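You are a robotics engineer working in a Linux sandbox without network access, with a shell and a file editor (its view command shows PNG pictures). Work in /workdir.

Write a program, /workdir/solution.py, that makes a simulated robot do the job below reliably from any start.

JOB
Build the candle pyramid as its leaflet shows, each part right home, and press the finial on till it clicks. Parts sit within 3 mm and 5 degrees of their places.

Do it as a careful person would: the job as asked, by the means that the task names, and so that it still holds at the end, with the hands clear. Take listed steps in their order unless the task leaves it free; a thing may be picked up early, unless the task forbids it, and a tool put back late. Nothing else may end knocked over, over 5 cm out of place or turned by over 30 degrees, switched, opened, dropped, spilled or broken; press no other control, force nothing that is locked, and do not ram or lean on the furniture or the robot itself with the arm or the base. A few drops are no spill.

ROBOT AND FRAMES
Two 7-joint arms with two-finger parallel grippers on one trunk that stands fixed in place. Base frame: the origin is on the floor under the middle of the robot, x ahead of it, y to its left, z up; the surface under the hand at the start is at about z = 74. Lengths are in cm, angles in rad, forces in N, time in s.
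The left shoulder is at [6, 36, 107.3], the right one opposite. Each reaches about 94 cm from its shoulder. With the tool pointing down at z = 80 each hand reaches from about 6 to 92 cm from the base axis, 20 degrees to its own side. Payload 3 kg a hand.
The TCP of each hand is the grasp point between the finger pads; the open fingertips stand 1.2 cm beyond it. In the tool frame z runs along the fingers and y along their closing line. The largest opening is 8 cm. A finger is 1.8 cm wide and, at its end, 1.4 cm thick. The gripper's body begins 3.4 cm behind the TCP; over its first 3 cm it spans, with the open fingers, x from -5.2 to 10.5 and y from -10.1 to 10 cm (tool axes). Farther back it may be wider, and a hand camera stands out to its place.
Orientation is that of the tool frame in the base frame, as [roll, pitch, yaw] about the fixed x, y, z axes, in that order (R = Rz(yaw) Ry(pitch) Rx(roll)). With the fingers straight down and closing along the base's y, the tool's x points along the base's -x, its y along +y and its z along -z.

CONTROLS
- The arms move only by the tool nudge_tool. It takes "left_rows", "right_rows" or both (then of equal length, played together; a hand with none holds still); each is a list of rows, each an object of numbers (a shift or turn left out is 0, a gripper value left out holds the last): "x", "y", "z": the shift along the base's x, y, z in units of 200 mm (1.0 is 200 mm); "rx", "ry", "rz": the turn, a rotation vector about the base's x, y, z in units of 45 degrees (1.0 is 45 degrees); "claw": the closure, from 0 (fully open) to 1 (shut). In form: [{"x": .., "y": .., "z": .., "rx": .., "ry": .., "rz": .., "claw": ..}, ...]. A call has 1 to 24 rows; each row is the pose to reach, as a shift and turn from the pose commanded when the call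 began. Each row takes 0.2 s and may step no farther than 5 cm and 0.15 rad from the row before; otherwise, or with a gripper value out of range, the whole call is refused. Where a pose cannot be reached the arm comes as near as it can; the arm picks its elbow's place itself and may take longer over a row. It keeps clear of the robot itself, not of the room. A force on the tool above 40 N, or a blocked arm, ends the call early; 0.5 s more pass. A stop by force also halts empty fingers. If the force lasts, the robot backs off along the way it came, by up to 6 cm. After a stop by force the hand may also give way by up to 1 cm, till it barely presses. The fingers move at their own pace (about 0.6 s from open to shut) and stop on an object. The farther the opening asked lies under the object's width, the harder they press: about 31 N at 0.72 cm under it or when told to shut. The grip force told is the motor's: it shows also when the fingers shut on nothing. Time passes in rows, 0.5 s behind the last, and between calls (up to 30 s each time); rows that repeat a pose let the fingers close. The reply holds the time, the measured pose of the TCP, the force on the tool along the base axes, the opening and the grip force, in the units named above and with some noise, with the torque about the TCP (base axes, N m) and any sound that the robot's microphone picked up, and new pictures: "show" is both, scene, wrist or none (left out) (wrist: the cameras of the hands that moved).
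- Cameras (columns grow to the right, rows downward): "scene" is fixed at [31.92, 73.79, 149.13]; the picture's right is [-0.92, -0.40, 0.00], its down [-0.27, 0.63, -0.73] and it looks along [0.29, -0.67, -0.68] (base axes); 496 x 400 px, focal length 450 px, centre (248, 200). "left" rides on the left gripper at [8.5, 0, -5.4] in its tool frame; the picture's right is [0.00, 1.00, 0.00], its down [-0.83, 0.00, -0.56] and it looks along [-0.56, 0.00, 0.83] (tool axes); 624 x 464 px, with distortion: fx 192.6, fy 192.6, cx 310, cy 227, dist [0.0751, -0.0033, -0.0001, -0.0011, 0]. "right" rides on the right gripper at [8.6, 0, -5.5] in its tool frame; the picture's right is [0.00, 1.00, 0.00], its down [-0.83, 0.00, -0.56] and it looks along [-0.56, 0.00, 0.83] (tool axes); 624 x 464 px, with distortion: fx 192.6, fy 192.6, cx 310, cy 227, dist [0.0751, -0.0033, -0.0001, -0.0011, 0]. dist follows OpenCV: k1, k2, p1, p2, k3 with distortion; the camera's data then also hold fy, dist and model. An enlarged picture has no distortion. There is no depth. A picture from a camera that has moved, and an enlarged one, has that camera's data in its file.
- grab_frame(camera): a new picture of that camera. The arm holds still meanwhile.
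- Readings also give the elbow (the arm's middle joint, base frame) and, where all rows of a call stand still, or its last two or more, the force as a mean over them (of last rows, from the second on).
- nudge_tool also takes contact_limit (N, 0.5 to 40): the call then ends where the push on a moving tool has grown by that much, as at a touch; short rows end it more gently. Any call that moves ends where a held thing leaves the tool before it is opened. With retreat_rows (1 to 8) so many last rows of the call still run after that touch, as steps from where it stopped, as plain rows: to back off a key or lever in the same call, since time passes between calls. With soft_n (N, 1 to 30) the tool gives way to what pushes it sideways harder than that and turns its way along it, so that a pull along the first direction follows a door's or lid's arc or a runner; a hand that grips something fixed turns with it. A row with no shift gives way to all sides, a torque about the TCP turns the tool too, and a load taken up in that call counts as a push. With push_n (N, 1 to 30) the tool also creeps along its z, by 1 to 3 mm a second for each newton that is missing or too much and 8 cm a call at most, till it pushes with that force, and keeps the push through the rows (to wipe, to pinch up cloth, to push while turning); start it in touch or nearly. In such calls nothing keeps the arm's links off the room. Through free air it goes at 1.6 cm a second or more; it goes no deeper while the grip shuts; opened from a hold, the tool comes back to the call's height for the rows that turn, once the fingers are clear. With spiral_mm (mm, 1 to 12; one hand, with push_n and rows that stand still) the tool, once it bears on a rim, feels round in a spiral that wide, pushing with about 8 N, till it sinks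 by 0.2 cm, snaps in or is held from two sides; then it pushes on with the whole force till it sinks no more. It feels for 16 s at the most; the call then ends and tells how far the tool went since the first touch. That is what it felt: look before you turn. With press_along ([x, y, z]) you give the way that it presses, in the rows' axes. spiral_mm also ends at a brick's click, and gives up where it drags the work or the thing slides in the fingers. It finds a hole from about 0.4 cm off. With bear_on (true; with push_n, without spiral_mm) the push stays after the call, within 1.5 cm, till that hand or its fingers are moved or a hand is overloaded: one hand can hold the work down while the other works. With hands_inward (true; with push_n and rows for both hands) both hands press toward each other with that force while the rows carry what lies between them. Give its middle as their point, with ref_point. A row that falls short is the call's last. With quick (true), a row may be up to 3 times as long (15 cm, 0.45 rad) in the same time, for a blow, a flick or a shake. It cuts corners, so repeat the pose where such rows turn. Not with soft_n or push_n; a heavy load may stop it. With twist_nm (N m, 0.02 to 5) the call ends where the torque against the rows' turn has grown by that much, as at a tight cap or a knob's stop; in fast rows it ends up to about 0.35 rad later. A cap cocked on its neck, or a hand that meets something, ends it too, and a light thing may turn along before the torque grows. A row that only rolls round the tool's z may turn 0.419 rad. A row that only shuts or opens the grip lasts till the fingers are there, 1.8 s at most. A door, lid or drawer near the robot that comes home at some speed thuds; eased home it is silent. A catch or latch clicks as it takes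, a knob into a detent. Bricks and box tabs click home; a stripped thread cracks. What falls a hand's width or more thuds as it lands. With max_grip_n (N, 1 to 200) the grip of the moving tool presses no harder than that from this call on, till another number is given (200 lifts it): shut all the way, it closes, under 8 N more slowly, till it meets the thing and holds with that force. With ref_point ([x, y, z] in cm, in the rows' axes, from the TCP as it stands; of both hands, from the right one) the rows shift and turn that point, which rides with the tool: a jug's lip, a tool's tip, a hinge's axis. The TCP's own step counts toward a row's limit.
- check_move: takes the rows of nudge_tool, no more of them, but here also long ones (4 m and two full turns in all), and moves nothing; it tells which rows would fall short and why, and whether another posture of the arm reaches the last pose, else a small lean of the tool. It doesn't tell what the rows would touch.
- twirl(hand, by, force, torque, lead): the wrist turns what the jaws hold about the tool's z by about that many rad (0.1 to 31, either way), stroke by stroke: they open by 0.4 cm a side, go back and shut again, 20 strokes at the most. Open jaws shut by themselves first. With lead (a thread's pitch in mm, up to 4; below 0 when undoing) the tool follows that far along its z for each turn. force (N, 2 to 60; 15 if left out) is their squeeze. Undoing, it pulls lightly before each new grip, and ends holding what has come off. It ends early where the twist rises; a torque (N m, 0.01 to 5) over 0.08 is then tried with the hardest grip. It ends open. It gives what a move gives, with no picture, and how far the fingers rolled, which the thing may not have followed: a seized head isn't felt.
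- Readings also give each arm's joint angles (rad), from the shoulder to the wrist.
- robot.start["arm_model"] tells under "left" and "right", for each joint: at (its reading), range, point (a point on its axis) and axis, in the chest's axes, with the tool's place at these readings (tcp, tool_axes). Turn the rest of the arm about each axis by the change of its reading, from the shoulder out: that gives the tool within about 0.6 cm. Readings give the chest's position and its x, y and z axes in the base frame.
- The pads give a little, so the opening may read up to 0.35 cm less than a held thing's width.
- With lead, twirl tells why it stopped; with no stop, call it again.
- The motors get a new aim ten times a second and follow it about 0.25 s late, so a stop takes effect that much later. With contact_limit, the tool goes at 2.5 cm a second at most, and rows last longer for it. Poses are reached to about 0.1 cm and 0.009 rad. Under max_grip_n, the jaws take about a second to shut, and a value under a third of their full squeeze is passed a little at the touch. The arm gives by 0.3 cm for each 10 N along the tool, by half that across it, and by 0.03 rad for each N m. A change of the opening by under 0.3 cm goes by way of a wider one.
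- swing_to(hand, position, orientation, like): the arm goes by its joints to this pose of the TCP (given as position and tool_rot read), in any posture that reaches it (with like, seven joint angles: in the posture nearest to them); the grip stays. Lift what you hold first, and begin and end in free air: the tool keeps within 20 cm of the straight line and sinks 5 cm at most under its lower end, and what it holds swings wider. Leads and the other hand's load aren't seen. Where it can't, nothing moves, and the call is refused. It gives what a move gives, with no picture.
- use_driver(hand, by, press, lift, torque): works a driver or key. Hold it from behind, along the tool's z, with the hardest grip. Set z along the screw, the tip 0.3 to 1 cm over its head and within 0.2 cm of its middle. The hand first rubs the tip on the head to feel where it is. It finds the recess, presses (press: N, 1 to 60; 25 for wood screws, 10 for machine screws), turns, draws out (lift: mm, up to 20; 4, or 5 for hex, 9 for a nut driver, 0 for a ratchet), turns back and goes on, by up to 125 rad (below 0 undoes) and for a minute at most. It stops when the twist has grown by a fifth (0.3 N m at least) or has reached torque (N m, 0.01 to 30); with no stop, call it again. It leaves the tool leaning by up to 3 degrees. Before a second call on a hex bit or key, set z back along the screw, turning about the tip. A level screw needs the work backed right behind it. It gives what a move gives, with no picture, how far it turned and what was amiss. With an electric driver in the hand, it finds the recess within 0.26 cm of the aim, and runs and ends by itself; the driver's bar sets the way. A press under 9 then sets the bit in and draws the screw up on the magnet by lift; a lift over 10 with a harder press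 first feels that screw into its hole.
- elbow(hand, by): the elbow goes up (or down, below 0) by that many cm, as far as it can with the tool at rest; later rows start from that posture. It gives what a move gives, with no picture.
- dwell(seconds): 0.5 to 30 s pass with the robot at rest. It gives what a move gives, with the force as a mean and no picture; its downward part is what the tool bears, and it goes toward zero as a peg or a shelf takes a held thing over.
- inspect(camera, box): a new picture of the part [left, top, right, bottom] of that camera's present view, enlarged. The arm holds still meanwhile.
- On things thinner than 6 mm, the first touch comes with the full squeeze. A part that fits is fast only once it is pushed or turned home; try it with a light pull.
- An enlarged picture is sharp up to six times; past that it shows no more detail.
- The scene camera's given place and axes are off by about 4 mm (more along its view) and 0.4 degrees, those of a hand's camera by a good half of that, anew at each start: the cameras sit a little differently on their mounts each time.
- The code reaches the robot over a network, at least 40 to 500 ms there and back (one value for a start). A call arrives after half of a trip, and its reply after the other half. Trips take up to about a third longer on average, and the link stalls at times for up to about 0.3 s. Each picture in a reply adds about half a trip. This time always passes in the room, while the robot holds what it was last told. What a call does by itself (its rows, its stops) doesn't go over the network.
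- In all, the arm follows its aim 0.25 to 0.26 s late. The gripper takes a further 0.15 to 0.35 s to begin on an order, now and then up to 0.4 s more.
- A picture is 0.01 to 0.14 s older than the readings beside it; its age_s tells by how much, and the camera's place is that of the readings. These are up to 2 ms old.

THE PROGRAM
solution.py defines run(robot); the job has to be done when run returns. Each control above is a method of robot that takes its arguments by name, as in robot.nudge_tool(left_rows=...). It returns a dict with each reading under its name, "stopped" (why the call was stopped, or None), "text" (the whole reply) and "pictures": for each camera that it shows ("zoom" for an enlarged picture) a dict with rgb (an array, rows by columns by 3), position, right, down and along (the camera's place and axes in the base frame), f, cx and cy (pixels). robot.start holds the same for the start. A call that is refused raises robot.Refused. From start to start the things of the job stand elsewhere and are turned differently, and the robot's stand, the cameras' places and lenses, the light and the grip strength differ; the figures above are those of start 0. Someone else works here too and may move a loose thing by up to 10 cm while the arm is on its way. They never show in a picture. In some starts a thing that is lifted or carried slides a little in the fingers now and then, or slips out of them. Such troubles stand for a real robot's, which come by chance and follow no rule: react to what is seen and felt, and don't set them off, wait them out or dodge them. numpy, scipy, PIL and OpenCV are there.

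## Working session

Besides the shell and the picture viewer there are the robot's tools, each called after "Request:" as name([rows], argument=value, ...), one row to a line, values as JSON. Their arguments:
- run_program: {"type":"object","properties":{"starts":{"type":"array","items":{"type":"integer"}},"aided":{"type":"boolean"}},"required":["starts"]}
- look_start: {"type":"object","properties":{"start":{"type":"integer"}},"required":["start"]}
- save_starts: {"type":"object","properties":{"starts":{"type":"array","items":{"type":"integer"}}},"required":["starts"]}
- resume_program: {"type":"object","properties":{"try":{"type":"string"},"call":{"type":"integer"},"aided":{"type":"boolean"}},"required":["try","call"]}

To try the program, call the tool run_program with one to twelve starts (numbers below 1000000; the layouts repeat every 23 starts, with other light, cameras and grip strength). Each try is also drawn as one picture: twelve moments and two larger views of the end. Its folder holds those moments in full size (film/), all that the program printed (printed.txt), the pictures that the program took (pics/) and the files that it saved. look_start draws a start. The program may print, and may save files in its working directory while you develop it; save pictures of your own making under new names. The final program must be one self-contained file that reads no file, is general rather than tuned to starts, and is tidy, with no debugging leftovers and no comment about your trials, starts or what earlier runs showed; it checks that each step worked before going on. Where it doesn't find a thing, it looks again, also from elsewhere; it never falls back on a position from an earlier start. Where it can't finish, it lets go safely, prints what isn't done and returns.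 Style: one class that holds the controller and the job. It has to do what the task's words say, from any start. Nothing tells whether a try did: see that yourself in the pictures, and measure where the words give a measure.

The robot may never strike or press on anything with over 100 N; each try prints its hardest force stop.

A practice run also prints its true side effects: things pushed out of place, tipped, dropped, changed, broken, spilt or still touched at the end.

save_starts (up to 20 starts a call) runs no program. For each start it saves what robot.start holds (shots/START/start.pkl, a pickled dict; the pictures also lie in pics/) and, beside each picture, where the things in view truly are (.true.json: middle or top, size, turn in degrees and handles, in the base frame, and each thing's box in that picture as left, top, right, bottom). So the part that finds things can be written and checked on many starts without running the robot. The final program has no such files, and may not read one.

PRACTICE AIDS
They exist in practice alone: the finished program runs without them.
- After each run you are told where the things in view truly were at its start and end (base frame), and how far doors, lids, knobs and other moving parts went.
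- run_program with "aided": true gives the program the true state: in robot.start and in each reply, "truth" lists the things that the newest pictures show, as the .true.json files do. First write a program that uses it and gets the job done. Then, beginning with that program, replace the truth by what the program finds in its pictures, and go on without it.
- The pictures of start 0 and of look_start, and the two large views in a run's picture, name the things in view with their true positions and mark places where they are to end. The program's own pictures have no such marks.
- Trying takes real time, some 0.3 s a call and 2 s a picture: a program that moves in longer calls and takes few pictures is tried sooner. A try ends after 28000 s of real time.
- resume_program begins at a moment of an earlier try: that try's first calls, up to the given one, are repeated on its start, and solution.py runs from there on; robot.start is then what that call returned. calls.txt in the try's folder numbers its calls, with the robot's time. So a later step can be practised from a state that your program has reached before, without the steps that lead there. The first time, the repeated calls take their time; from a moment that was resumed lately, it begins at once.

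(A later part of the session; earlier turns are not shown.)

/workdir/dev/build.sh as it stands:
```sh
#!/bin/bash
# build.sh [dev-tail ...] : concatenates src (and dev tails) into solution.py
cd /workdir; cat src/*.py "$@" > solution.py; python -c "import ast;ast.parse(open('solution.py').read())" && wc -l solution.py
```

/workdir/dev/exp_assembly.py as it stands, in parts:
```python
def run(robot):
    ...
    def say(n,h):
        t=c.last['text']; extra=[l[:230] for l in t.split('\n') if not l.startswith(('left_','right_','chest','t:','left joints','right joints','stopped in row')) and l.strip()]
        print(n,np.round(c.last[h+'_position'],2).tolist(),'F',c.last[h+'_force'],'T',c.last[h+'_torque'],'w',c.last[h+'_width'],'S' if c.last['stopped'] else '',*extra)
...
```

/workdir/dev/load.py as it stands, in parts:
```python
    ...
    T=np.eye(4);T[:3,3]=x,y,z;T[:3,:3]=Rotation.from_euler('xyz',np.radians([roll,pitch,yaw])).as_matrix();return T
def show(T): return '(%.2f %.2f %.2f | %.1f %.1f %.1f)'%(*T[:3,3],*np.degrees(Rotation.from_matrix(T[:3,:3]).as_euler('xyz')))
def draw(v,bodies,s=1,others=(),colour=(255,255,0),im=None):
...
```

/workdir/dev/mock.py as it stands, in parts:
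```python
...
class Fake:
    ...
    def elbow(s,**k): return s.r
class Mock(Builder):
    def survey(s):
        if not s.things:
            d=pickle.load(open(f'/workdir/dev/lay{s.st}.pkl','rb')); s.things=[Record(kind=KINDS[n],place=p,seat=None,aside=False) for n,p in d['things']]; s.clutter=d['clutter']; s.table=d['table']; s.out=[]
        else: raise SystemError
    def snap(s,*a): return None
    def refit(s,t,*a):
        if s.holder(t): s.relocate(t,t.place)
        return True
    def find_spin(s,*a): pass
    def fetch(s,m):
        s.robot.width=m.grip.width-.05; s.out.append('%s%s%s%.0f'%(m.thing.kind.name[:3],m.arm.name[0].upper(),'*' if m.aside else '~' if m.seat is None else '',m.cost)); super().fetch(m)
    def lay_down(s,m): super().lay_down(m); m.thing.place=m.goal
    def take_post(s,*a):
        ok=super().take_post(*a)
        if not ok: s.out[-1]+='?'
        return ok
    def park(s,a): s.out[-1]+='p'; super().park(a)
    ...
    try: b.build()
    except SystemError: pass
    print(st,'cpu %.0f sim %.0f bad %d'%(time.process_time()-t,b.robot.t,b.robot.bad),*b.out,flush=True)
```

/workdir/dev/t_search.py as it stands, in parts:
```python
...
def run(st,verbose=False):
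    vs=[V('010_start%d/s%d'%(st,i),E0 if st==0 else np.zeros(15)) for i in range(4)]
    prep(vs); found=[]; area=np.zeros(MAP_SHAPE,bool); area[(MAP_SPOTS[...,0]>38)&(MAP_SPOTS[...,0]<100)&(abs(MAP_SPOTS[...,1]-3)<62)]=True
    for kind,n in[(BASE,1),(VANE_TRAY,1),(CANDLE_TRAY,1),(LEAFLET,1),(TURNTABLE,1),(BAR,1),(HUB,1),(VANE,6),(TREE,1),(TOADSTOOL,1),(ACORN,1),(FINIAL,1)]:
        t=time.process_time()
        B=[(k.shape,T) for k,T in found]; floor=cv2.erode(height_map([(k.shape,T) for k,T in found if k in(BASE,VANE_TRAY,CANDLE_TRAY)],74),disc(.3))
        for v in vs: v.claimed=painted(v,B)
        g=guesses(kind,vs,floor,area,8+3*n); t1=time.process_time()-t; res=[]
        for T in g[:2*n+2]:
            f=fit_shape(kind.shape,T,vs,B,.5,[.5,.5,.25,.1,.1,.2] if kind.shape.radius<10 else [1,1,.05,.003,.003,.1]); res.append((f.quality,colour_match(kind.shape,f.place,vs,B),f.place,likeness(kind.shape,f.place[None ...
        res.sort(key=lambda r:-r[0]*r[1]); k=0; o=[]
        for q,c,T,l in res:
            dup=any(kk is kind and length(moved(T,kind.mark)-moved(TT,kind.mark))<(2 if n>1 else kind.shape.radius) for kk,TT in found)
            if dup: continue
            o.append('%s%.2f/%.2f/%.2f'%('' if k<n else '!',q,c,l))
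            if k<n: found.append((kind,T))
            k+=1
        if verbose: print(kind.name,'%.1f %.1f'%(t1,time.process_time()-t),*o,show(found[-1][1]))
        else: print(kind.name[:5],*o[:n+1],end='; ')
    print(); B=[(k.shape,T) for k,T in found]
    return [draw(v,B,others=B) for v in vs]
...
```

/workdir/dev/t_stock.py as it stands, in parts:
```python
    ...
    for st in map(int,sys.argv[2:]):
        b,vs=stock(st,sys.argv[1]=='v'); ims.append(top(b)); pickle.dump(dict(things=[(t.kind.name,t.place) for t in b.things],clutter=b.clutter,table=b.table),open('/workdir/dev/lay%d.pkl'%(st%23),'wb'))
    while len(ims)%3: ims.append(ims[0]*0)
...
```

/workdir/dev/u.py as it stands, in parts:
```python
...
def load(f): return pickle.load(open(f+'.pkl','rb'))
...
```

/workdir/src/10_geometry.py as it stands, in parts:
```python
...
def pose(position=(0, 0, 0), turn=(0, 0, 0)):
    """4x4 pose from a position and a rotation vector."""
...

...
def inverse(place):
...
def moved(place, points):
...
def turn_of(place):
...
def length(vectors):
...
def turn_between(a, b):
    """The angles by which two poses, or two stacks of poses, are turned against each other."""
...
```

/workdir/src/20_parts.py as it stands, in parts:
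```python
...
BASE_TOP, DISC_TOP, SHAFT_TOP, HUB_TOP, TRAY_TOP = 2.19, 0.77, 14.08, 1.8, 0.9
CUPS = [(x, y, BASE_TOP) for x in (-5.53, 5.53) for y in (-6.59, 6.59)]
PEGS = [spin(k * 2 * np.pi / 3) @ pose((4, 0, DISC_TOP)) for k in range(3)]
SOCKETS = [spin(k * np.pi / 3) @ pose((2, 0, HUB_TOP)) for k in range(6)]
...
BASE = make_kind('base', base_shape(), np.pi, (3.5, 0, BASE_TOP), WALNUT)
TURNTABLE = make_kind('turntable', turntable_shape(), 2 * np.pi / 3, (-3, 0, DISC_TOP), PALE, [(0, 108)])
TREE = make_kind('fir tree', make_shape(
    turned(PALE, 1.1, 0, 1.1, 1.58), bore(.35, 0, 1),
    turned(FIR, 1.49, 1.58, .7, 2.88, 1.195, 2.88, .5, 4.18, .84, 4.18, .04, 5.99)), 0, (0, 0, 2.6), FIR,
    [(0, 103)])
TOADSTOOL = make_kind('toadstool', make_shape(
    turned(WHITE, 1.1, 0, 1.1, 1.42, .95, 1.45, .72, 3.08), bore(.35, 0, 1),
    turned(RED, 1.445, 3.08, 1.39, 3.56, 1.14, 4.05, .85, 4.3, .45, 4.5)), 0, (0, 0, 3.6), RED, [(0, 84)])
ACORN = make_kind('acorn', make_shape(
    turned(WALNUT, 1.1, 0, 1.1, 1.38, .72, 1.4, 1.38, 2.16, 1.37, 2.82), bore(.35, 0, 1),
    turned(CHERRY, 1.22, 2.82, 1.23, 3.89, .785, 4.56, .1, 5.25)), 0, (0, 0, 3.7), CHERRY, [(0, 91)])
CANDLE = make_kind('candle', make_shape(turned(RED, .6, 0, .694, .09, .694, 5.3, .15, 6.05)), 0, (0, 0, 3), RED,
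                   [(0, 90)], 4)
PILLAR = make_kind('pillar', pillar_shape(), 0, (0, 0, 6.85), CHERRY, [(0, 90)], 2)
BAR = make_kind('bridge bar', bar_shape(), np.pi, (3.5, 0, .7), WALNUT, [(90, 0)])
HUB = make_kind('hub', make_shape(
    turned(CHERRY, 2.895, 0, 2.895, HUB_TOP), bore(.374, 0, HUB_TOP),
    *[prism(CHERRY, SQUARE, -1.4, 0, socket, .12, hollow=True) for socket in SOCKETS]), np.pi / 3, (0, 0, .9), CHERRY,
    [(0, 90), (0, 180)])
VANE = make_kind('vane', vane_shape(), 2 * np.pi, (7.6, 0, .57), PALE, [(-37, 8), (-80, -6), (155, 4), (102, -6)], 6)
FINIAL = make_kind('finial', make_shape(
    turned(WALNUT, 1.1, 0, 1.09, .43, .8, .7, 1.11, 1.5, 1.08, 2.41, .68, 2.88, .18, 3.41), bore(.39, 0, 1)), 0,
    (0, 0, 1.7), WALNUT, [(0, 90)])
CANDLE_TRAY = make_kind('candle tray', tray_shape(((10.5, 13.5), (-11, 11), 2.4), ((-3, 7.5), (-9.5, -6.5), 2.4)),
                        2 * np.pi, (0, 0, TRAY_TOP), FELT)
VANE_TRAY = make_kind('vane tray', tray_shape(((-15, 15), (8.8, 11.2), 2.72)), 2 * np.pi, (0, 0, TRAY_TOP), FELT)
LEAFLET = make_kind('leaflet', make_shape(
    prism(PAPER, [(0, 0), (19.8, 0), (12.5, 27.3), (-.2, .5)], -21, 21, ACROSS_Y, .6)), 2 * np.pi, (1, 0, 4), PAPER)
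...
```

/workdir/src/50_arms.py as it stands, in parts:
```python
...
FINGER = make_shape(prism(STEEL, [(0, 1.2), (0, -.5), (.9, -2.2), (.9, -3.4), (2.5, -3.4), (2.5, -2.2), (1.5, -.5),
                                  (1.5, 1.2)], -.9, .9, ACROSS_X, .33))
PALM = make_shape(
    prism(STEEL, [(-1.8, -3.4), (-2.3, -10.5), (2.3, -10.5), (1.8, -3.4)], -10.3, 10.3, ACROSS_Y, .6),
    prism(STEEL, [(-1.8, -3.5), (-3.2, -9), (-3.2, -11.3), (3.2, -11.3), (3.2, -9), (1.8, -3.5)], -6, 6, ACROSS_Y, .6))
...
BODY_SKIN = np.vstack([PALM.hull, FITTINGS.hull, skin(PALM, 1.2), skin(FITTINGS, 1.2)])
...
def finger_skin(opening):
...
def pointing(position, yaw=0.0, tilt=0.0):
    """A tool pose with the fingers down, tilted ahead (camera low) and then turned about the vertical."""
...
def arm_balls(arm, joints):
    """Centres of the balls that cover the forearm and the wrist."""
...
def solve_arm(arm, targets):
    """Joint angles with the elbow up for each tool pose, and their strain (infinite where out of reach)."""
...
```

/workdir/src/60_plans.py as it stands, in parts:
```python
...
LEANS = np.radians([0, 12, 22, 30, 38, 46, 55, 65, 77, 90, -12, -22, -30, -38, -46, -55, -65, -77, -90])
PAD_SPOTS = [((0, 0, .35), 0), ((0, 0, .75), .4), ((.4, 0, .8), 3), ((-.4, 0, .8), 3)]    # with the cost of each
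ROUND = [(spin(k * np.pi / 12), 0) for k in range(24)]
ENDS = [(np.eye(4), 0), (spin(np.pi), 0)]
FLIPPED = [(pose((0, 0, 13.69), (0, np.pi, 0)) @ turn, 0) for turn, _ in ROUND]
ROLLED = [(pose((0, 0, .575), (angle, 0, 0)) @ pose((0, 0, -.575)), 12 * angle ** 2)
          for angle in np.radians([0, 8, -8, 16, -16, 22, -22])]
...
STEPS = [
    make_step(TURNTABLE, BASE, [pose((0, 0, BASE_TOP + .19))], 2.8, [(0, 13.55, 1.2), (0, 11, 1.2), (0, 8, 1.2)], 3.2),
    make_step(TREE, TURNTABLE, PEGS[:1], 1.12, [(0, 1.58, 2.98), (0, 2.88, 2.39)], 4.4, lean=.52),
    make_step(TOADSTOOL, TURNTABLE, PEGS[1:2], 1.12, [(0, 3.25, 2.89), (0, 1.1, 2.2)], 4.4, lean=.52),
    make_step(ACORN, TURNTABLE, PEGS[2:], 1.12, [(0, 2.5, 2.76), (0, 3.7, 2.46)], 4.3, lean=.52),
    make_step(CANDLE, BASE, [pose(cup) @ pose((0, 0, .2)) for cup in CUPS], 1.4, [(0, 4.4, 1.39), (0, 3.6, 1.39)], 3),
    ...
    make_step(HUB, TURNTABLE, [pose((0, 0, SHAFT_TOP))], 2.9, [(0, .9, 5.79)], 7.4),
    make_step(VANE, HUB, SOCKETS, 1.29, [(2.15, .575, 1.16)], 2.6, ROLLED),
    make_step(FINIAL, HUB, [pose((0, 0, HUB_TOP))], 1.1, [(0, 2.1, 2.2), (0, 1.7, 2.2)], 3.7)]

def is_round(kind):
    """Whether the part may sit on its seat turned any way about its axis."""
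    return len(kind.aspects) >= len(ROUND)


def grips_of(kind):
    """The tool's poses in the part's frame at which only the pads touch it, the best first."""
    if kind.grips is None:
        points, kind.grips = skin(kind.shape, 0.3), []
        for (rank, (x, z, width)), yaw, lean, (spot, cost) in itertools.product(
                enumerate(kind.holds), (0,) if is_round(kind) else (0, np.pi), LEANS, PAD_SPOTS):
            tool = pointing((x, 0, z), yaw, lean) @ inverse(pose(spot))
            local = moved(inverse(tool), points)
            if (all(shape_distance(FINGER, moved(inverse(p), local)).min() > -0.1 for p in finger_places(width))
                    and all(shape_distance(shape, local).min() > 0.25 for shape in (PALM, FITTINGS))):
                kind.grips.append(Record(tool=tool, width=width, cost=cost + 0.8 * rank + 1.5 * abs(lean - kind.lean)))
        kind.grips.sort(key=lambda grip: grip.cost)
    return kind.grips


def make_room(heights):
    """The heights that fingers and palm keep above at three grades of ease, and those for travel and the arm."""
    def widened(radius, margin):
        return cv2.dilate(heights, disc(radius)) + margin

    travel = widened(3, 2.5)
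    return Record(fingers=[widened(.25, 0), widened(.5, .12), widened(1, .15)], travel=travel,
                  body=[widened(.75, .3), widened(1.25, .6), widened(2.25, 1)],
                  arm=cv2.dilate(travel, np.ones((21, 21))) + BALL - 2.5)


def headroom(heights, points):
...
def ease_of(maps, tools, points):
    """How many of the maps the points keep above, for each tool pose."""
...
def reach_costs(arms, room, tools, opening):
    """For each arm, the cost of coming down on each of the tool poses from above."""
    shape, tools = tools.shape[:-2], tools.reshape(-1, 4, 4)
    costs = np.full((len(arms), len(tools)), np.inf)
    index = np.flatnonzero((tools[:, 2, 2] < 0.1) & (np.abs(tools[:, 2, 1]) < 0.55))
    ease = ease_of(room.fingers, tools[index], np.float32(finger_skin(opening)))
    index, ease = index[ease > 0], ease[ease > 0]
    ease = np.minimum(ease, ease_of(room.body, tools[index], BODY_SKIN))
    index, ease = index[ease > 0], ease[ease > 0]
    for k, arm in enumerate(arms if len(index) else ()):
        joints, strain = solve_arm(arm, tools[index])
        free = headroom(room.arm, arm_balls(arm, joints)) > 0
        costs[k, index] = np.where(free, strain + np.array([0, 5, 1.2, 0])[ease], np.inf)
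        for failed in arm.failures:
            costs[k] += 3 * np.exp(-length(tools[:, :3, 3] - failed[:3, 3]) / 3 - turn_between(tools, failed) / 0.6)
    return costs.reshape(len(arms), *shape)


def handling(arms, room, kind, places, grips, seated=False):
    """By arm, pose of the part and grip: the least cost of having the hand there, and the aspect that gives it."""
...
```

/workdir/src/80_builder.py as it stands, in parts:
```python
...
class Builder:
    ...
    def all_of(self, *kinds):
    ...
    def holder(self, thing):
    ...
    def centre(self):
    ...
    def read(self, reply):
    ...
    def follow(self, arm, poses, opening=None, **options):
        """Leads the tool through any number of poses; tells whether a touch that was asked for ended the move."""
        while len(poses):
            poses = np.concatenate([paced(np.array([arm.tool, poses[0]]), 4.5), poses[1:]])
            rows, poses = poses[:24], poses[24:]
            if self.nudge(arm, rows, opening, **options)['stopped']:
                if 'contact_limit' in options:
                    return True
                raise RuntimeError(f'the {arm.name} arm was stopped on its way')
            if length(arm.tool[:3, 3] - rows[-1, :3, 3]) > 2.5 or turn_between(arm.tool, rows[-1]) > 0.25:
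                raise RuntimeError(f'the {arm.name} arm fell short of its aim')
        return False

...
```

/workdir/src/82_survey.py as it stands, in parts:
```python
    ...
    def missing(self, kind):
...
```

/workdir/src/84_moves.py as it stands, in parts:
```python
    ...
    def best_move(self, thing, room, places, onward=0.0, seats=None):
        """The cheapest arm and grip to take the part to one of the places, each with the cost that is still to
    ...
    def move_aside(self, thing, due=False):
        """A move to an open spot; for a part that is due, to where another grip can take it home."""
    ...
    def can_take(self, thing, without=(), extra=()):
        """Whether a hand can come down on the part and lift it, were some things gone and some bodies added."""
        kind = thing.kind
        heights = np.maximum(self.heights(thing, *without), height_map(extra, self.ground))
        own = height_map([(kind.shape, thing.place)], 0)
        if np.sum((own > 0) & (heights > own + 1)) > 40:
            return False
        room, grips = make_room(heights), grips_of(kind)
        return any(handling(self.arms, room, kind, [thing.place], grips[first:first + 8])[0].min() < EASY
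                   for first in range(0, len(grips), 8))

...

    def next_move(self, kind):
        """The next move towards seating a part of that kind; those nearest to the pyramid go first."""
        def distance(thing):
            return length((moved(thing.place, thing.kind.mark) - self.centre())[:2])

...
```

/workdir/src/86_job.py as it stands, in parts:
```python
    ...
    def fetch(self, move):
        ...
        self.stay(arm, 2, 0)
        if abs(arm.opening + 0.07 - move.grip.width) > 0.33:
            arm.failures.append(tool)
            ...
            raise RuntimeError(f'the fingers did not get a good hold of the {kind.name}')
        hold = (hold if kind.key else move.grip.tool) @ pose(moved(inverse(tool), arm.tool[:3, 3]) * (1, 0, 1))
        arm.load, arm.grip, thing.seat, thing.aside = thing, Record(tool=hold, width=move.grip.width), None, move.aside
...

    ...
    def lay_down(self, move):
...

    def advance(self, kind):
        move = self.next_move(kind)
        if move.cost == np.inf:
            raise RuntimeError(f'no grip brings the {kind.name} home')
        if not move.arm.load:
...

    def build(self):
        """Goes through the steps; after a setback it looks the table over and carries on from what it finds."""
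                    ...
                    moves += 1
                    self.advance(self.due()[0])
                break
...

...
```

```bash
cd /workdir && python - <<'E'
def sub(f,a,b):
    s=open(f).read(); assert s.count(a)==1,(f,a,s.count(a)); open(f,'w').write(s.replace(a,b))
sub('src/60_plans.py',"[(2.15, .575, 1.16)], 2.6, ROLLED)","[(2.1, .575, 1.16)], 2.2, ROLLED)")
sub('src/60_plans.py',"fingers=[widened(.25, 0), widened(.5, .12), widened(1, .15)]","fingers=[widened(.25, -.25), widened(.5, -.05), widened(1, .15)]")
sub('src/60_plans.py',"np.array([0, 5, 1.2, 0])[ease]","np.array([0, 4, 1.2, 0])[ease]")
E
cat > dev/t_take.py <<'E'
exec(open('/workdir/dev/mock.py').read().split("if __name__")[0])
def why(b,t):
    room=b.room(t); k=t.kind; g=grips_of(k); T=(t.place@k.aspects[:,None]@np.array([x.tool for x in g])).reshape(-1,4,4)
    T=T[(T[:,2,2]<.1)&(abs(T[:,2,1])<.55)]; f=ease_of(room.fingers,T,np.float32(finger_skin(k.opening)))>0; y=ease_of(room.body,T,BODY_SKIN)>0; o='n%d fing%d body%d both%d'%(len(T),f.sum(),y.sum(),(f&y).sum())
    for a in b.arms:
        q,c=solve_arm(a,T); ik=np.isfinite(c); fr=headroom(room.arm,arm_balls(a,q))>0; o+=' | ik%d ik&f%d ik&y%d all%d arm%d'%(ik.sum(),(ik&f).sum(),(ik&y).sum(),(ik&f&y).sum(),(ik&f&y&fr).sum())
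    return o
for st in map(int,sys.argv[1:]):
    b=Mock(Fake(st)); b.st=st; b.survey(); o=[]
    for t in b.all_of(*STEPS):
        room=b.room(t); g=grips_of(t.kind); c=handling(b.arms,room,t.kind,[t.place],g)[0][:,0]+[x.cost for x in g]
        if c.min()>6: o.append('%s %s L%.0f R%.0f '%(t.kind.name[:4],show(t.place),*c.min(1))+why(b,t))
    print(st,*o,sep='\n    ')
a=b.arms[0]; print(a.low,a.high,a.at); print(a.points,a.home)
E
export OMP_NUM_THREADS=1; timeout 550 python dev/t_take.py 0 12 13 14 15 16 17 18 19 20 21 22; python -c "
import pickle;d=pickle.load(open('/workdir/shots/0/start.pkl','rb'));print(d['arm_model']['left']['range'])"
```

```text
0
    fini (51.71 -2.94 75.25 | 91.3 78.7 176.2) L7 R7 n640 fing46 body138 both16 | ik554 ik&f40 ik&y52 all10 arm10 | ik356 ik&f19 ik&y92 all8 arm8
12
    vane (85.74 10.90 75.09 | -36.4 7.4 68.0) Linf Rinf n339 fing0 body4 both0 | ik153 ik&f0 ik&y4 all0 arm0 | ik0 ik&f0 ik&y0 all0 arm0
    toad (92.85 37.32 73.96 | -1.2 0.6 -1.3) Linf Rinf n3552 fing2552 body625 both610 | ik390 ik&f272 ik&y7 all7 arm0 | ik0 ik&f0 ik&y0 all0 arm0
13
    vane (79.72 -4.76 75.37 | -36.5 7.7 -27.7) Linf Rinf n339 fing219 body22 both22 | ik49 ik&f31 ik&y0 all0 arm0 | ik112 ik&f63 ik&y0 all0 arm0
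    vane (84.22 5.83 75.42 | -37.7 8.0 -13.6) Linf Rinf n339 fing199 body113 both103 | ik48 ik&f32 ik&y30 all28 arm0 | ik0 ik&f0 ik&y0 all0 arm0
14
    vane (79.63 6.13 75.33 | -36.0 7.5 43.1) L6 Rinf n339 fing172 body56 both51 | ik202 ik&f116 ik&y36 all34 arm4 | ik53 ik&f32 ik&y0 all0 arm0
15
    vane (83.80 0.60 75.31 | -36.3 7.2 -103.9) Linf Rinf n339 fing192 body121 both107 | ik0 ik&f0 ik&y0 all0 arm0 | ik0 ik&f0 ik&y0 all0 arm0
16
    vane (80.66 10.24 75.51 | -36.2 8.3 -37.7) Linf Rinf n339 fing253 body27 both27 | ik110 ik&f72 ik&y0 all0 arm0 | ik0 ik&f0 ik&y0 all0 arm0
17
    vane (49.49 -8.64 75.20 | -35.6 8.1 -89.9) Linf Rinf n339 fing130 body0 both0 | ik233 ik&f84 ik&y0 all0 arm0 | ik240 ik&f96 ik&y0 all0 arm0
    vane (86.92 12.84 75.12 | -36.4 7.6 66.9) Linf Rinf n339 fing111 body25 both16 | ik140 ik&f58 ik&y2 all2 arm0 | ik0 ik&f0 ik&y0 all0 arm0
18
    vane (81.24 11.02 75.25 | -35.8 7.7 69.7) Linf Rinf n339 fing160 body14 both11 | ik210 ik&f109 ik&y14 all11 arm0 | ik0 ik&f0 ik&y0 all0 arm0
    fir  (49.63 53.07 75.98 | -157.6 72.2 -73.0) Linf Rinf n512 fing40 body0 both0 | ik512 ik&f40 ik&y0 all0 arm0 | ik0 ik&f0 ik&y0 all0 arm0
    toad (57.40 53.66 73.98 | 0.1 -0.6 58.5) L6 Rinf n3552 fing1100 body25 both25 | ik2378 ik&f699 ik&y3 all3 arm3 | ik0 ik&f0 ik&y0 all0 arm0
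19
20
    vane (77.39 -21.63 76.17 | -37.3 7.4 -109.9) Linf Rinf n339 fing216 body0 both0 | ik0 ik&f0 ik&y0 all0 arm0 | ik131 ik&f84 ik&y0 all0 arm0
    vane (82.02 2.17 75.17 | -36.2 7.6 55.3) Linf Rinf n339 fing106 body2 both1 | ik159 ik&f68 ik&y0 all0 arm0 | ik82 ik&f11 ik&y0 all0 arm0
21
    vane (46.37 15.56 75.24 | -37.2 7.5 -97.9) L6 R6 n339 fing138 body8 both8 | ik272 ik&f112 ik&y5 all5 arm5 | ik159 ik&f70 ik&y4 all4 arm4
    vane (49.97 -15.23 76.09 | -36.8 6.6 -82.0) Linf Rinf n339 fing144 body0 both0 | ik199 ik&f79 ik&y0 all0 arm0 | ik255 ik&f113 ik&y0 all0 arm0
    vane (78.01 -9.66 76.08 | -37.9 7.5 -92.6) Linf Rinf n339 fing173 body0 both0 | ik0 ik&f0 ik&y0 all0 arm0 | ik48 ik&f31 ik&y0 all0 arm0
22
    vane (84.71 7.99 75.14 | -36.7 7.8 -105.2) Linf Rinf n339 fing107 body89 both60 | ik0 ik&f0 ik&y0 all0 arm0 | ik0 ik&f0 ik&y0 all0 arm0
[-2.78 -1.65 -2.78  0.3  -2.3   0.2  -3.57] [2.78 1.65 2.78 2.96 2.3  3.04 2.  ] [ 0.08 -0.07  0.1   2.26  0.01  0.94  0.17]
[[  6.    36.01 107.3 ]
 [  6.    36.01 107.3 ]
 [  3.86  36.17 138.83]
 [ 11.96  34.72 139.39]
 [ 47.37  28.53 123.58]
 [ 47.37  28.53 123.58]
 [ 56.05  27.03 112.88]] [[ -1.    -0.     0.    56.05]
 [ -0.     1.     0.    27.03]
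 [  0.     0.    -1.   102.88]
 [  0.     0.     0.     1.  ]]
[[-2.86234, 2.86234], [-1.72788, 1.72788], [-2.86234, 2.86234], [0.10472, 3.03687], [-2.86234, 2.86234], [-0.57596, 3.12414], [-3.64774, 2.07694]]
```

```bash
cd /workdir && python - <<'E'
def sub(f,a,b):
    s=open(f).read(); assert s.count(a)==1,(f,a,s.count(a)); open(f,'w').write(s.replace(a,b))
f='src/60_plans.py'
s=open(f).read(); a=s.index("ROLLED = "); b=s.index("def is_round")
s=s[:a]+'''# The jaws roll a vane's square stem flat if it is off by little; beyond that they wedge it and must take it anew.
ROLLED = [(pose((0, 0, .575), (angle, 0, 0)) @ pose((0, 0, -.575)), 12 * angle ** 2 if abs(angle) < .4 else 7)
          for angle in np.radians([0, 8, -8, 15, -15, 21, -21, 30, -30, 40, -40])]


def make_step(kind, number, carrier, seats, depth, holds, opening, aspects=ROUND, lean=0.0, rolls=(0,)):
    """Adds to a kind of part: its step's number in the leaflet; its seats on its carrier and how deep it sinks in
    there; its holds as (x, z, width), the best first; the jaws' opening for it; the motions that leave it alike
    to the jaws, each with a cost; the best lean of the tool, and its rolls about the part's x axis."""
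    vars(kind).update(number=number, carrier=carrier, seats=seats, depth=depth, holds=holds, opening=opening, lean=lean,
                      rolls=rolls, grips=None, aspects=np.array([aspect for aspect, _ in aspects]),
                      aspect_costs=np.array([cost for _, cost in aspects]))
    return kind


STEPS = [
    make_step(TURNTABLE, 2, BASE, [pose((0, 0, BASE_TOP + .19))], 2.8, [(0, 13.55, 1.2), (0, 11, 1.2), (0, 8, 1.2)], 3.2),
    make_step(TREE, 3, TURNTABLE, PEGS[:1], 1.12, [(0, 1.58, 2.98), (0, 2.88, 2.39)], 4.2, lean=.52),
    make_step(TOADSTOOL, 3, TURNTABLE, PEGS[1:2], 1.12, [(0, 3.25, 2.89), (0, 1.1, 2.2)], 4.2, lean=.52),
    make_step(ACORN, 3, TURNTABLE, PEGS[2:], 1.12, [(0, 2.5, 2.76), (0, 3.7, 2.46)], 4.1, lean=.52),
    make_step(CANDLE, 4, BASE, [pose(cup) @ pose((0, 0, .2)) for cup in CUPS], 1.4, [(0, 4.4, 1.39), (0, 3.6, 1.39)], 3),
    make_step(PILLAR, 5, BASE, [pose((x, 0, BASE_TOP - 1.34)) for x in (-7.8, 7.8)], 1.34,
              [(0, 11.5, 1.77), (0, 7.5, 1.79)], 3.4, ROUND + FLIPPED),
    make_step(BAR, 6, BASE, [pose((0, 0, BASE_TOP + 11.01))], 3.3, [(4, .69, 2.4), (5, .69, 2.4)], 4, ENDS),
    make_step(HUB, 7, TURNTABLE, [pose((0, 0, SHAFT_TOP))], 2.9, [(0, .9, 5.79)], 7.4),
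    make_step(VANE, 8, HUB, SOCKETS, 1.29, [(2.1, .575, 1.16)], 2.3, ROLLED, rolls=(0, np.pi / 2, -np.pi / 2)),
    make_step(FINIAL, 9, HUB, [pose((0, 0, HUB_TOP))], 1.1, [(0, 2.1, 2.2), (0, 1.7, 2.2)], 3.5)]


'''+s[b:]
open(f,'w').write(s)
sub(f,'''        for (rank, (x, z, width)), yaw, lean, (spot, cost) in itertools.product(
                enumerate(kind.holds), (0,) if is_round(kind) else (0, np.pi), LEANS, PAD_SPOTS):
            tool = pointing((x, 0, z), yaw, lean) @ inverse(pose(spot))''','''        for (rank, (x, z, width)), roll, yaw, lean, (spot, cost) in itertools.product(
                enumerate(kind.holds), kind.rolls, (0,) if is_round(kind) else (0, np.pi), LEANS, PAD_SPOTS):
            tool = pose((x, 0, z), (roll, 0, 0)) @ pointing((0, 0, 0), yaw, lean) @ inverse(pose(spot))''')
sub(f,"kind.grips.append(Record(tool=tool, width=width, cost=cost + 0.8 * rank + 1.5 * abs(lean - kind.lean)))",
"cost += 0.8 * rank + 1.5 * abs(lean - kind.lean) + abs(roll)\n                kind.grips.append(Record(tool=tool, width=width, cost=cost))")
f='src/84_moves.py'
s=open(f).read(); a=s.index("    def next_move(")
s=s[:a]+'''    def next_move(self, kinds):
        """The next move towards seating a part of those kinds; the parts nearest to the pyramid go first."""
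        def distance(thing):
            return length((moved(thing.place, thing.kind.mark) - self.centre())[:2])

        held = [arm.load for arm in self.arms if arm.load]
        things = held or sorted(self.loose(*kinds), key=distance)
        if not things:
            raise RuntimeError(f'no {kinds[0].name} is in sight')
        if held and (held[0].aside or held[0].kind.number != kinds[0].number):
            return self.move_aside(held[0])
        best = Record(cost=np.inf)
        for plan, thing in itertools.product((self.move_home, lambda t: self.move_aside(t, due=True)), things):
            if best.cost > EASY and (held or self.can_take(thing)):
                best = min(best, plan(thing), key=lambda move: move.cost)
        if held:
            return best
        if best.cost == np.inf:
            return min((self.clearing(thing) for thing in things), key=lambda move: move.cost)
        loose = self.loose(*STEPS)
        for thing in loose if best.seat is not None else ():
            if thing is not best.thing and distance(thing) < 27:
                if not self.can_take(thing, loose, [(best.thing.kind.shape, best.goal)]):
                    clearing = self.clearing(thing)
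                    if clearing.cost < np.inf:
                        return clearing
        return best
'''
s=s.replace("[0].min() < EASY\n","[0].min() < np.inf\n")
open(f,'w').write(s)
f='src/86_job.py'
sub(f,'''        if abs(arm.opening + 0.07 - move.grip.width) > 0.33:''','''        if not -0.4 < arm.opening - move.grip.width < 0.55:''')
sub(f,'''        hold = (hold if kind.key else move.grip.tool) @ pose(''','''        wedged = kind is VANE and arm.opening > move.grip.width + 0.12
        hold = (hold if kind.key or wedged else move.grip.tool) @ pose(''')
sub(f,'''    def advance(self, kind):
        move = self.next_move(kind)
        if move.cost == np.inf:
            raise RuntimeError(f'no grip brings the {kind.name} home')''','''    def advance(self):
        due = self.due()
        move = self.next_move([kind for kind in due if kind.number == due[0].number])
        if move.cost == np.inf:
            raise RuntimeError(f'no grip brings the {due[0].name} home')''')
sub(f,"self.advance(self.due()[0])","self.advance()")
sub('dev/mock.py',"s.robot.width=m.grip.width-.05;","s.robot.width=m.grip.width-.05+.4*(m.thing.kind is VANE and turn_between(m.aspect,np.eye(4))>.4);")
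sub('dev/mock.py',"super().lay_down(m); m.thing.place=m.goal","super().lay_down(m); s.out[-1]+='v'; m.thing.place=m.stage; assert len(s.out)<34")
sub('dev/mock.py',"except SystemError: pass","except (SystemError,AssertionError): pass")
sub('dev/mock.py',"class Mock(Builder):","class Mock(Builder):\n    def best_move(s,thing,room,places,*a,**k):\n        m=super().best_move(thing,room,places,*a,**k)\n        if m.cost<np.inf: m.stage=min(places,key=lambda p:length((p-m.goal)[:3,3])+3*min(turn_between(p@thing.kind.aspects,m.goal)+.01*thing.kind.aspect_costs))\n        return m")
E
export OMP_NUM_THREADS=1; (timeout 560 python dev/mock.py 0 12 13 14 15 16 > /tmp/m1.txt 2>&1 &  timeout 560 python dev/mock.py 17 18 19 20 21 22 > /tmp/m2.txt 2>&1; wait); cat /tmp/m1.txt /tmp/m2.txt
```

```text
The pyramid is built.
0 cpu 32 sim 815 bad 0 turL0 firL10 acoR2p toaL2 canL0 canL0 canL0p canL1 pilL0 pilL0 vanL*23v briR2 hubR0 vanR3 vanR4 vanL1p vanL4 vanR4p finR*13v vanL2p finR3ppp
Setback: no grip brings the vane home
12 cpu 40 sim 909 bad 59 turL0 firL2 acoL5p? pilL*15v canL*23v canL*23v canL*20v toaL9 canL6 canL6p canL0 canR~17v canR8p pilL0p pilL3 vanL*19v briR2 hubR2 vanR2 vanL2p vanR2p vanR3 vanL3p
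The pyramid is built.
13 cpu 22 sim 891 bad 2 turL0 firR4p toaL5p acoR2p canL0p canL0 canL0 canL0p pilR0p pilL0p briR1p vanR*18pv hubR1 vanR2p vanR2 vanR3 vanL3p vanL3 vanL*11v vanL7p vanL3 finR0ppp
The pyramid is built.
14 cpu 15 sim 796 bad 49 turL0 acoR3p toaL2p firL5 canL1 canL0p canL0 canL0 pilL0 pilL0p briR0p hubR0 vanR4 vanL7p vanR2p vanR2 vanR3 vanL4p finL0pp
The pyramid is built.
15 cpu 17 sim 796 bad 0 turL0 firR3p toaR2 acoL1p canL0 canL0 vanR*26v canL0 canL0 pilR0p pilL0p briR2p hubR1 vanR3 vanR2p vanR3 vanR3 vanL3p vanR4p finR3pp
The pyramid is built.
16 cpu 15 sim 837 bad 9 turL0 firL4 acoR2p toaL6p canL0p canL0 canL0p canL1 pilL0p pilL0 briR0p hubL0p vanL4 vanR2p vanR2 vanL2p vanR2p vanR4p finL0ppp
Setback: no grip brings the vane home
17 cpu 42 sim 712 bad 54 turL1 acoL2 toaL6 firL4 canL0 canL0 canL0 canL0 pilL*15v pilL0 pilL3p briR3p hubR0 vanR2 vanR2p vanL2p vanR3p vanL5p
Setback: no grip brings the fir tree home
18 cpu 3 sim 140 bad 0 turL1 acoL5 toaL7
The pyramid is built.
19 cpu 15 sim 812 bad 11 turL0 toaR3p acoL2 firL4p canL0 canL0 canL0 canL7 pilL0 pilL2 briR5p hubR1 vanR3 vanL9pv vanR3 vanL3p vanL3p vanL3 vanL3 finR1ppp
Setback: no grip brings the vane home
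20 cpu 39 sim 724 bad 0 turL0 acoR4p toaL7p firL5p? canL1 canL0p canL0 canL1 pilL0 pilL0p briR2p hubR0 vanR2 vanR2 vanL2p vanR3p vanR~27v vanL4p
The pyramid is built.
21 cpu 24 sim 868 bad 6 turL0 toaL2 firL7 acoL5 canL0 canL0p canL0 canL0 pilL0 pilL0 briR2p vanL*18pv hubR1 vanL8pv vanL4 vanL2p vanR3p vanL3p vanR3p vanR~27v vanR3 finR0pp
Setback: no grip brings the vane home
22 cpu 32 sim 684 bad 0 turL0 firL2 acoL5p? toaL6 canL0 canL0p canL0 canL0 pilL0p pilL0 briR2p hubR1 vanL5p vanR4p vanR2 vanL3p vanR3p
```

```bash
cd /workdir
cat > dev/trace.py <<'E'


import pickle, time, traceback
def _show(T): return '(%.2f %.2f %.2f | %.1f %.1f %.1f)'%(*T[:3,3],*np.degrees(Rotation.from_matrix(T[:3,:3]).as_euler('xyz')))
_judged=judged_fit; _FITS=[]
def judged_fit(*a,**k):
    f=_judged(*a,**k); _FITS.append(f); return f
class Traced(Builder):
    def __init__(s,robot):
        s.f=open('log.txt','w'); s.d=open('fits.pkl','wb'); s.t=0; s.n=0; s.calls=0; s.fits=0; s.brief=[]; s.quiet=False; super().__init__(robot)
    def log(s,*a): print('%6.1f c%d'%(s.t,s.calls),*a,file=s.f,flush=True)
    def read(s,r):
        s.t=r['t']; s.calls+=r is not s.robot.start; return super().read(r)
    def command(s,arm,steps,opening=None,**o):
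        rob=s.robot; s.last=None
        class Spy:
            def nudge_tool(_,**k): s.last=rob.nudge_tool(**k); return s.last
            def __getattr__(_,n): return getattr(rob,n)
        s.robot=Spy()
        try: return super().command(arm,steps,opening,**o)
        finally:
            s.robot=rob; r=s.last
            if r:
                extra=[l[:200] for l in r['text'].split('\n') if l.strip() and not l.startswith(('left_','right_','chest','t:','left joints','right joints'))]
                extra=['TOUCH'+l[14:18] if 'as much as was asked' in l else l for l in extra]
                if extra or (o and set(o)!={'contact_limit'}) or opening==0: s.log('   cmd',arm.name[0],len(steps),o,_show(arm.tool),'F',r[arm.name+'_force'],'w',arm.opening,*extra)
    def snap(s,*a):
        v=super().snap(*a); v.index=s.n; s.n+=1; s.calls+=1; return v
    def state(s): return dict(things=[(t.kind.name,t.place,t.seat) for t in s.things],ground=s.ground,arms=[dict(tool=a.tool,opening=a.opening,joints=a.joints,tone=a.tone,correction=a.correction,shift=a.shift,bias=a.bias,load=[k for k,t in enumerate(s.things) if t is a.load],grip=a.grip and (a.grip.tool,a.grip.width)) for a in s.arms])
    def dump(s,what,views,**k):
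        pickle.dump(dict(what=what,t=s.t,**s.state(),views=[dict(index=v.index,arm=v.arm.name,place=v.place,given=v.given,reading=v.reading,f=v.f,centre=v.centre,hands=[(0 if h is FINGER else 1 if h is PALM else 2,p) for h,p in v.hands]) for v in views],**k),s.d); s.d.flush(); s.fits+=1
    def refit(s,thing,views,about=None):
        s.dump('refit',views,thing=[k for k,t in enumerate(s.things) if t is thing][0],about=about); old=thing.place; _FITS.clear(); ok=super().refit(thing,views,about)
        s.log('  fit#%d'%(s.fits-1),thing.kind.name,'held' if s.holder(thing) else 'loose' if thing.seat is None else 'seated','OK' if ok else 'FAILED',['%.2f/%.2f'%(f.score,f.quality) for f in _FITS],np.round(_FITS[0].qualities,2),'d',np.round(thing.place[:3,3]-old[:3,3],2),np.round(np.degrees(turn_of(thing.place@inverse(old))),1),_show(thing.place))
        return ok
    def take_stock(s,views):
        s.dump('stock',views); super().take_stock(views); s.log('stock#%d'%(s.fits-1),'missing',[k.name for k in (BASE,VANE_TRAY,CANDLE_TRAY,LEAFLET,*STEPS) if s.missing(k)])
    def survey(s):
        s.log('SURVEY'); super().survey()
        for t in s.things: s.log('    ',t.kind.name,t.seat,_show(t.place))
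        for a in s.arms: s.log('    cal',_show(a.correction),np.round(a.shift,2),np.round(a.bias,2))
        pickle.dump(dict(things=[(t.kind.name,t.place) for t in s.things],seats=[t.seat for t in s.things],clutter=s.clutter,table=s.table),open('lay%d.pkl'%s.surveys,'wb'))
    def act(s,name,m):
        s.log(name.upper(),m.thing.kind.name,m.arm.name,'cost %.1f'%m.cost,'seat',m.seat,'aside' if m.aside else '','grip',_show(m.grip.tool),'goal',_show(m.goal),'cpu %.0f'%time.process_time())
        try: getattr(Builder,name)(s,m)
        except Exception as e: s.log('TROUBLE',repr(e)); raise
    def fetch(s,m): s.act('fetch',m)
    def seat(s,m): s.act('seat',m)
    def lay_down(s,m): s.act('lay_down',m)
    def note_seat(s,thing,*a):
        old=thing.place; super().note_seat(thing,*a)
        if not a: s.log('  NOTE',thing.kind.name,thing.seat,'off',np.round(old[:3,3]-thing.place[:3,3],2),'%.1f deg'%np.degrees(turn_between(old,thing.place)))
    def bring(s,arm,place,*a):
        r=super().bring(arm,place,*a)
        s.log('   bring',a,'rest',np.round((arm.load.place-place)[:3,3],2),'%.1f deg'%np.degrees(turn_between(arm.load.place,place))); return r
    def take_post(s,arm,point,*a):
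        ok=super().take_post(arm,point,*a); s.log('   post',arm.name,ok,np.round((arm.tool@arm.lens.mount)[:3,3]-point),np.round(arm.joints,1)); return ok
    def travel(s,arm,target,*a,**k):
        super().travel(arm,target,*a,**k); s.log('   travel',arm.name,_show(arm.tool),np.round(arm.joints,1),'planned',np.round(solve_arm(arm,arm.tool[None])[0][0],1))
def run(robot):
    b=Traced(robot)
    try: b.build()
    except Exception: print(traceback.format_exc()[-900:]); b.log(traceback.format_exc())
    print('t %.0f cpu %.0f'%(b.t,time.process_time()))
E
dev/build.sh dev/trace.py
```

```text
1836 solution.py
```

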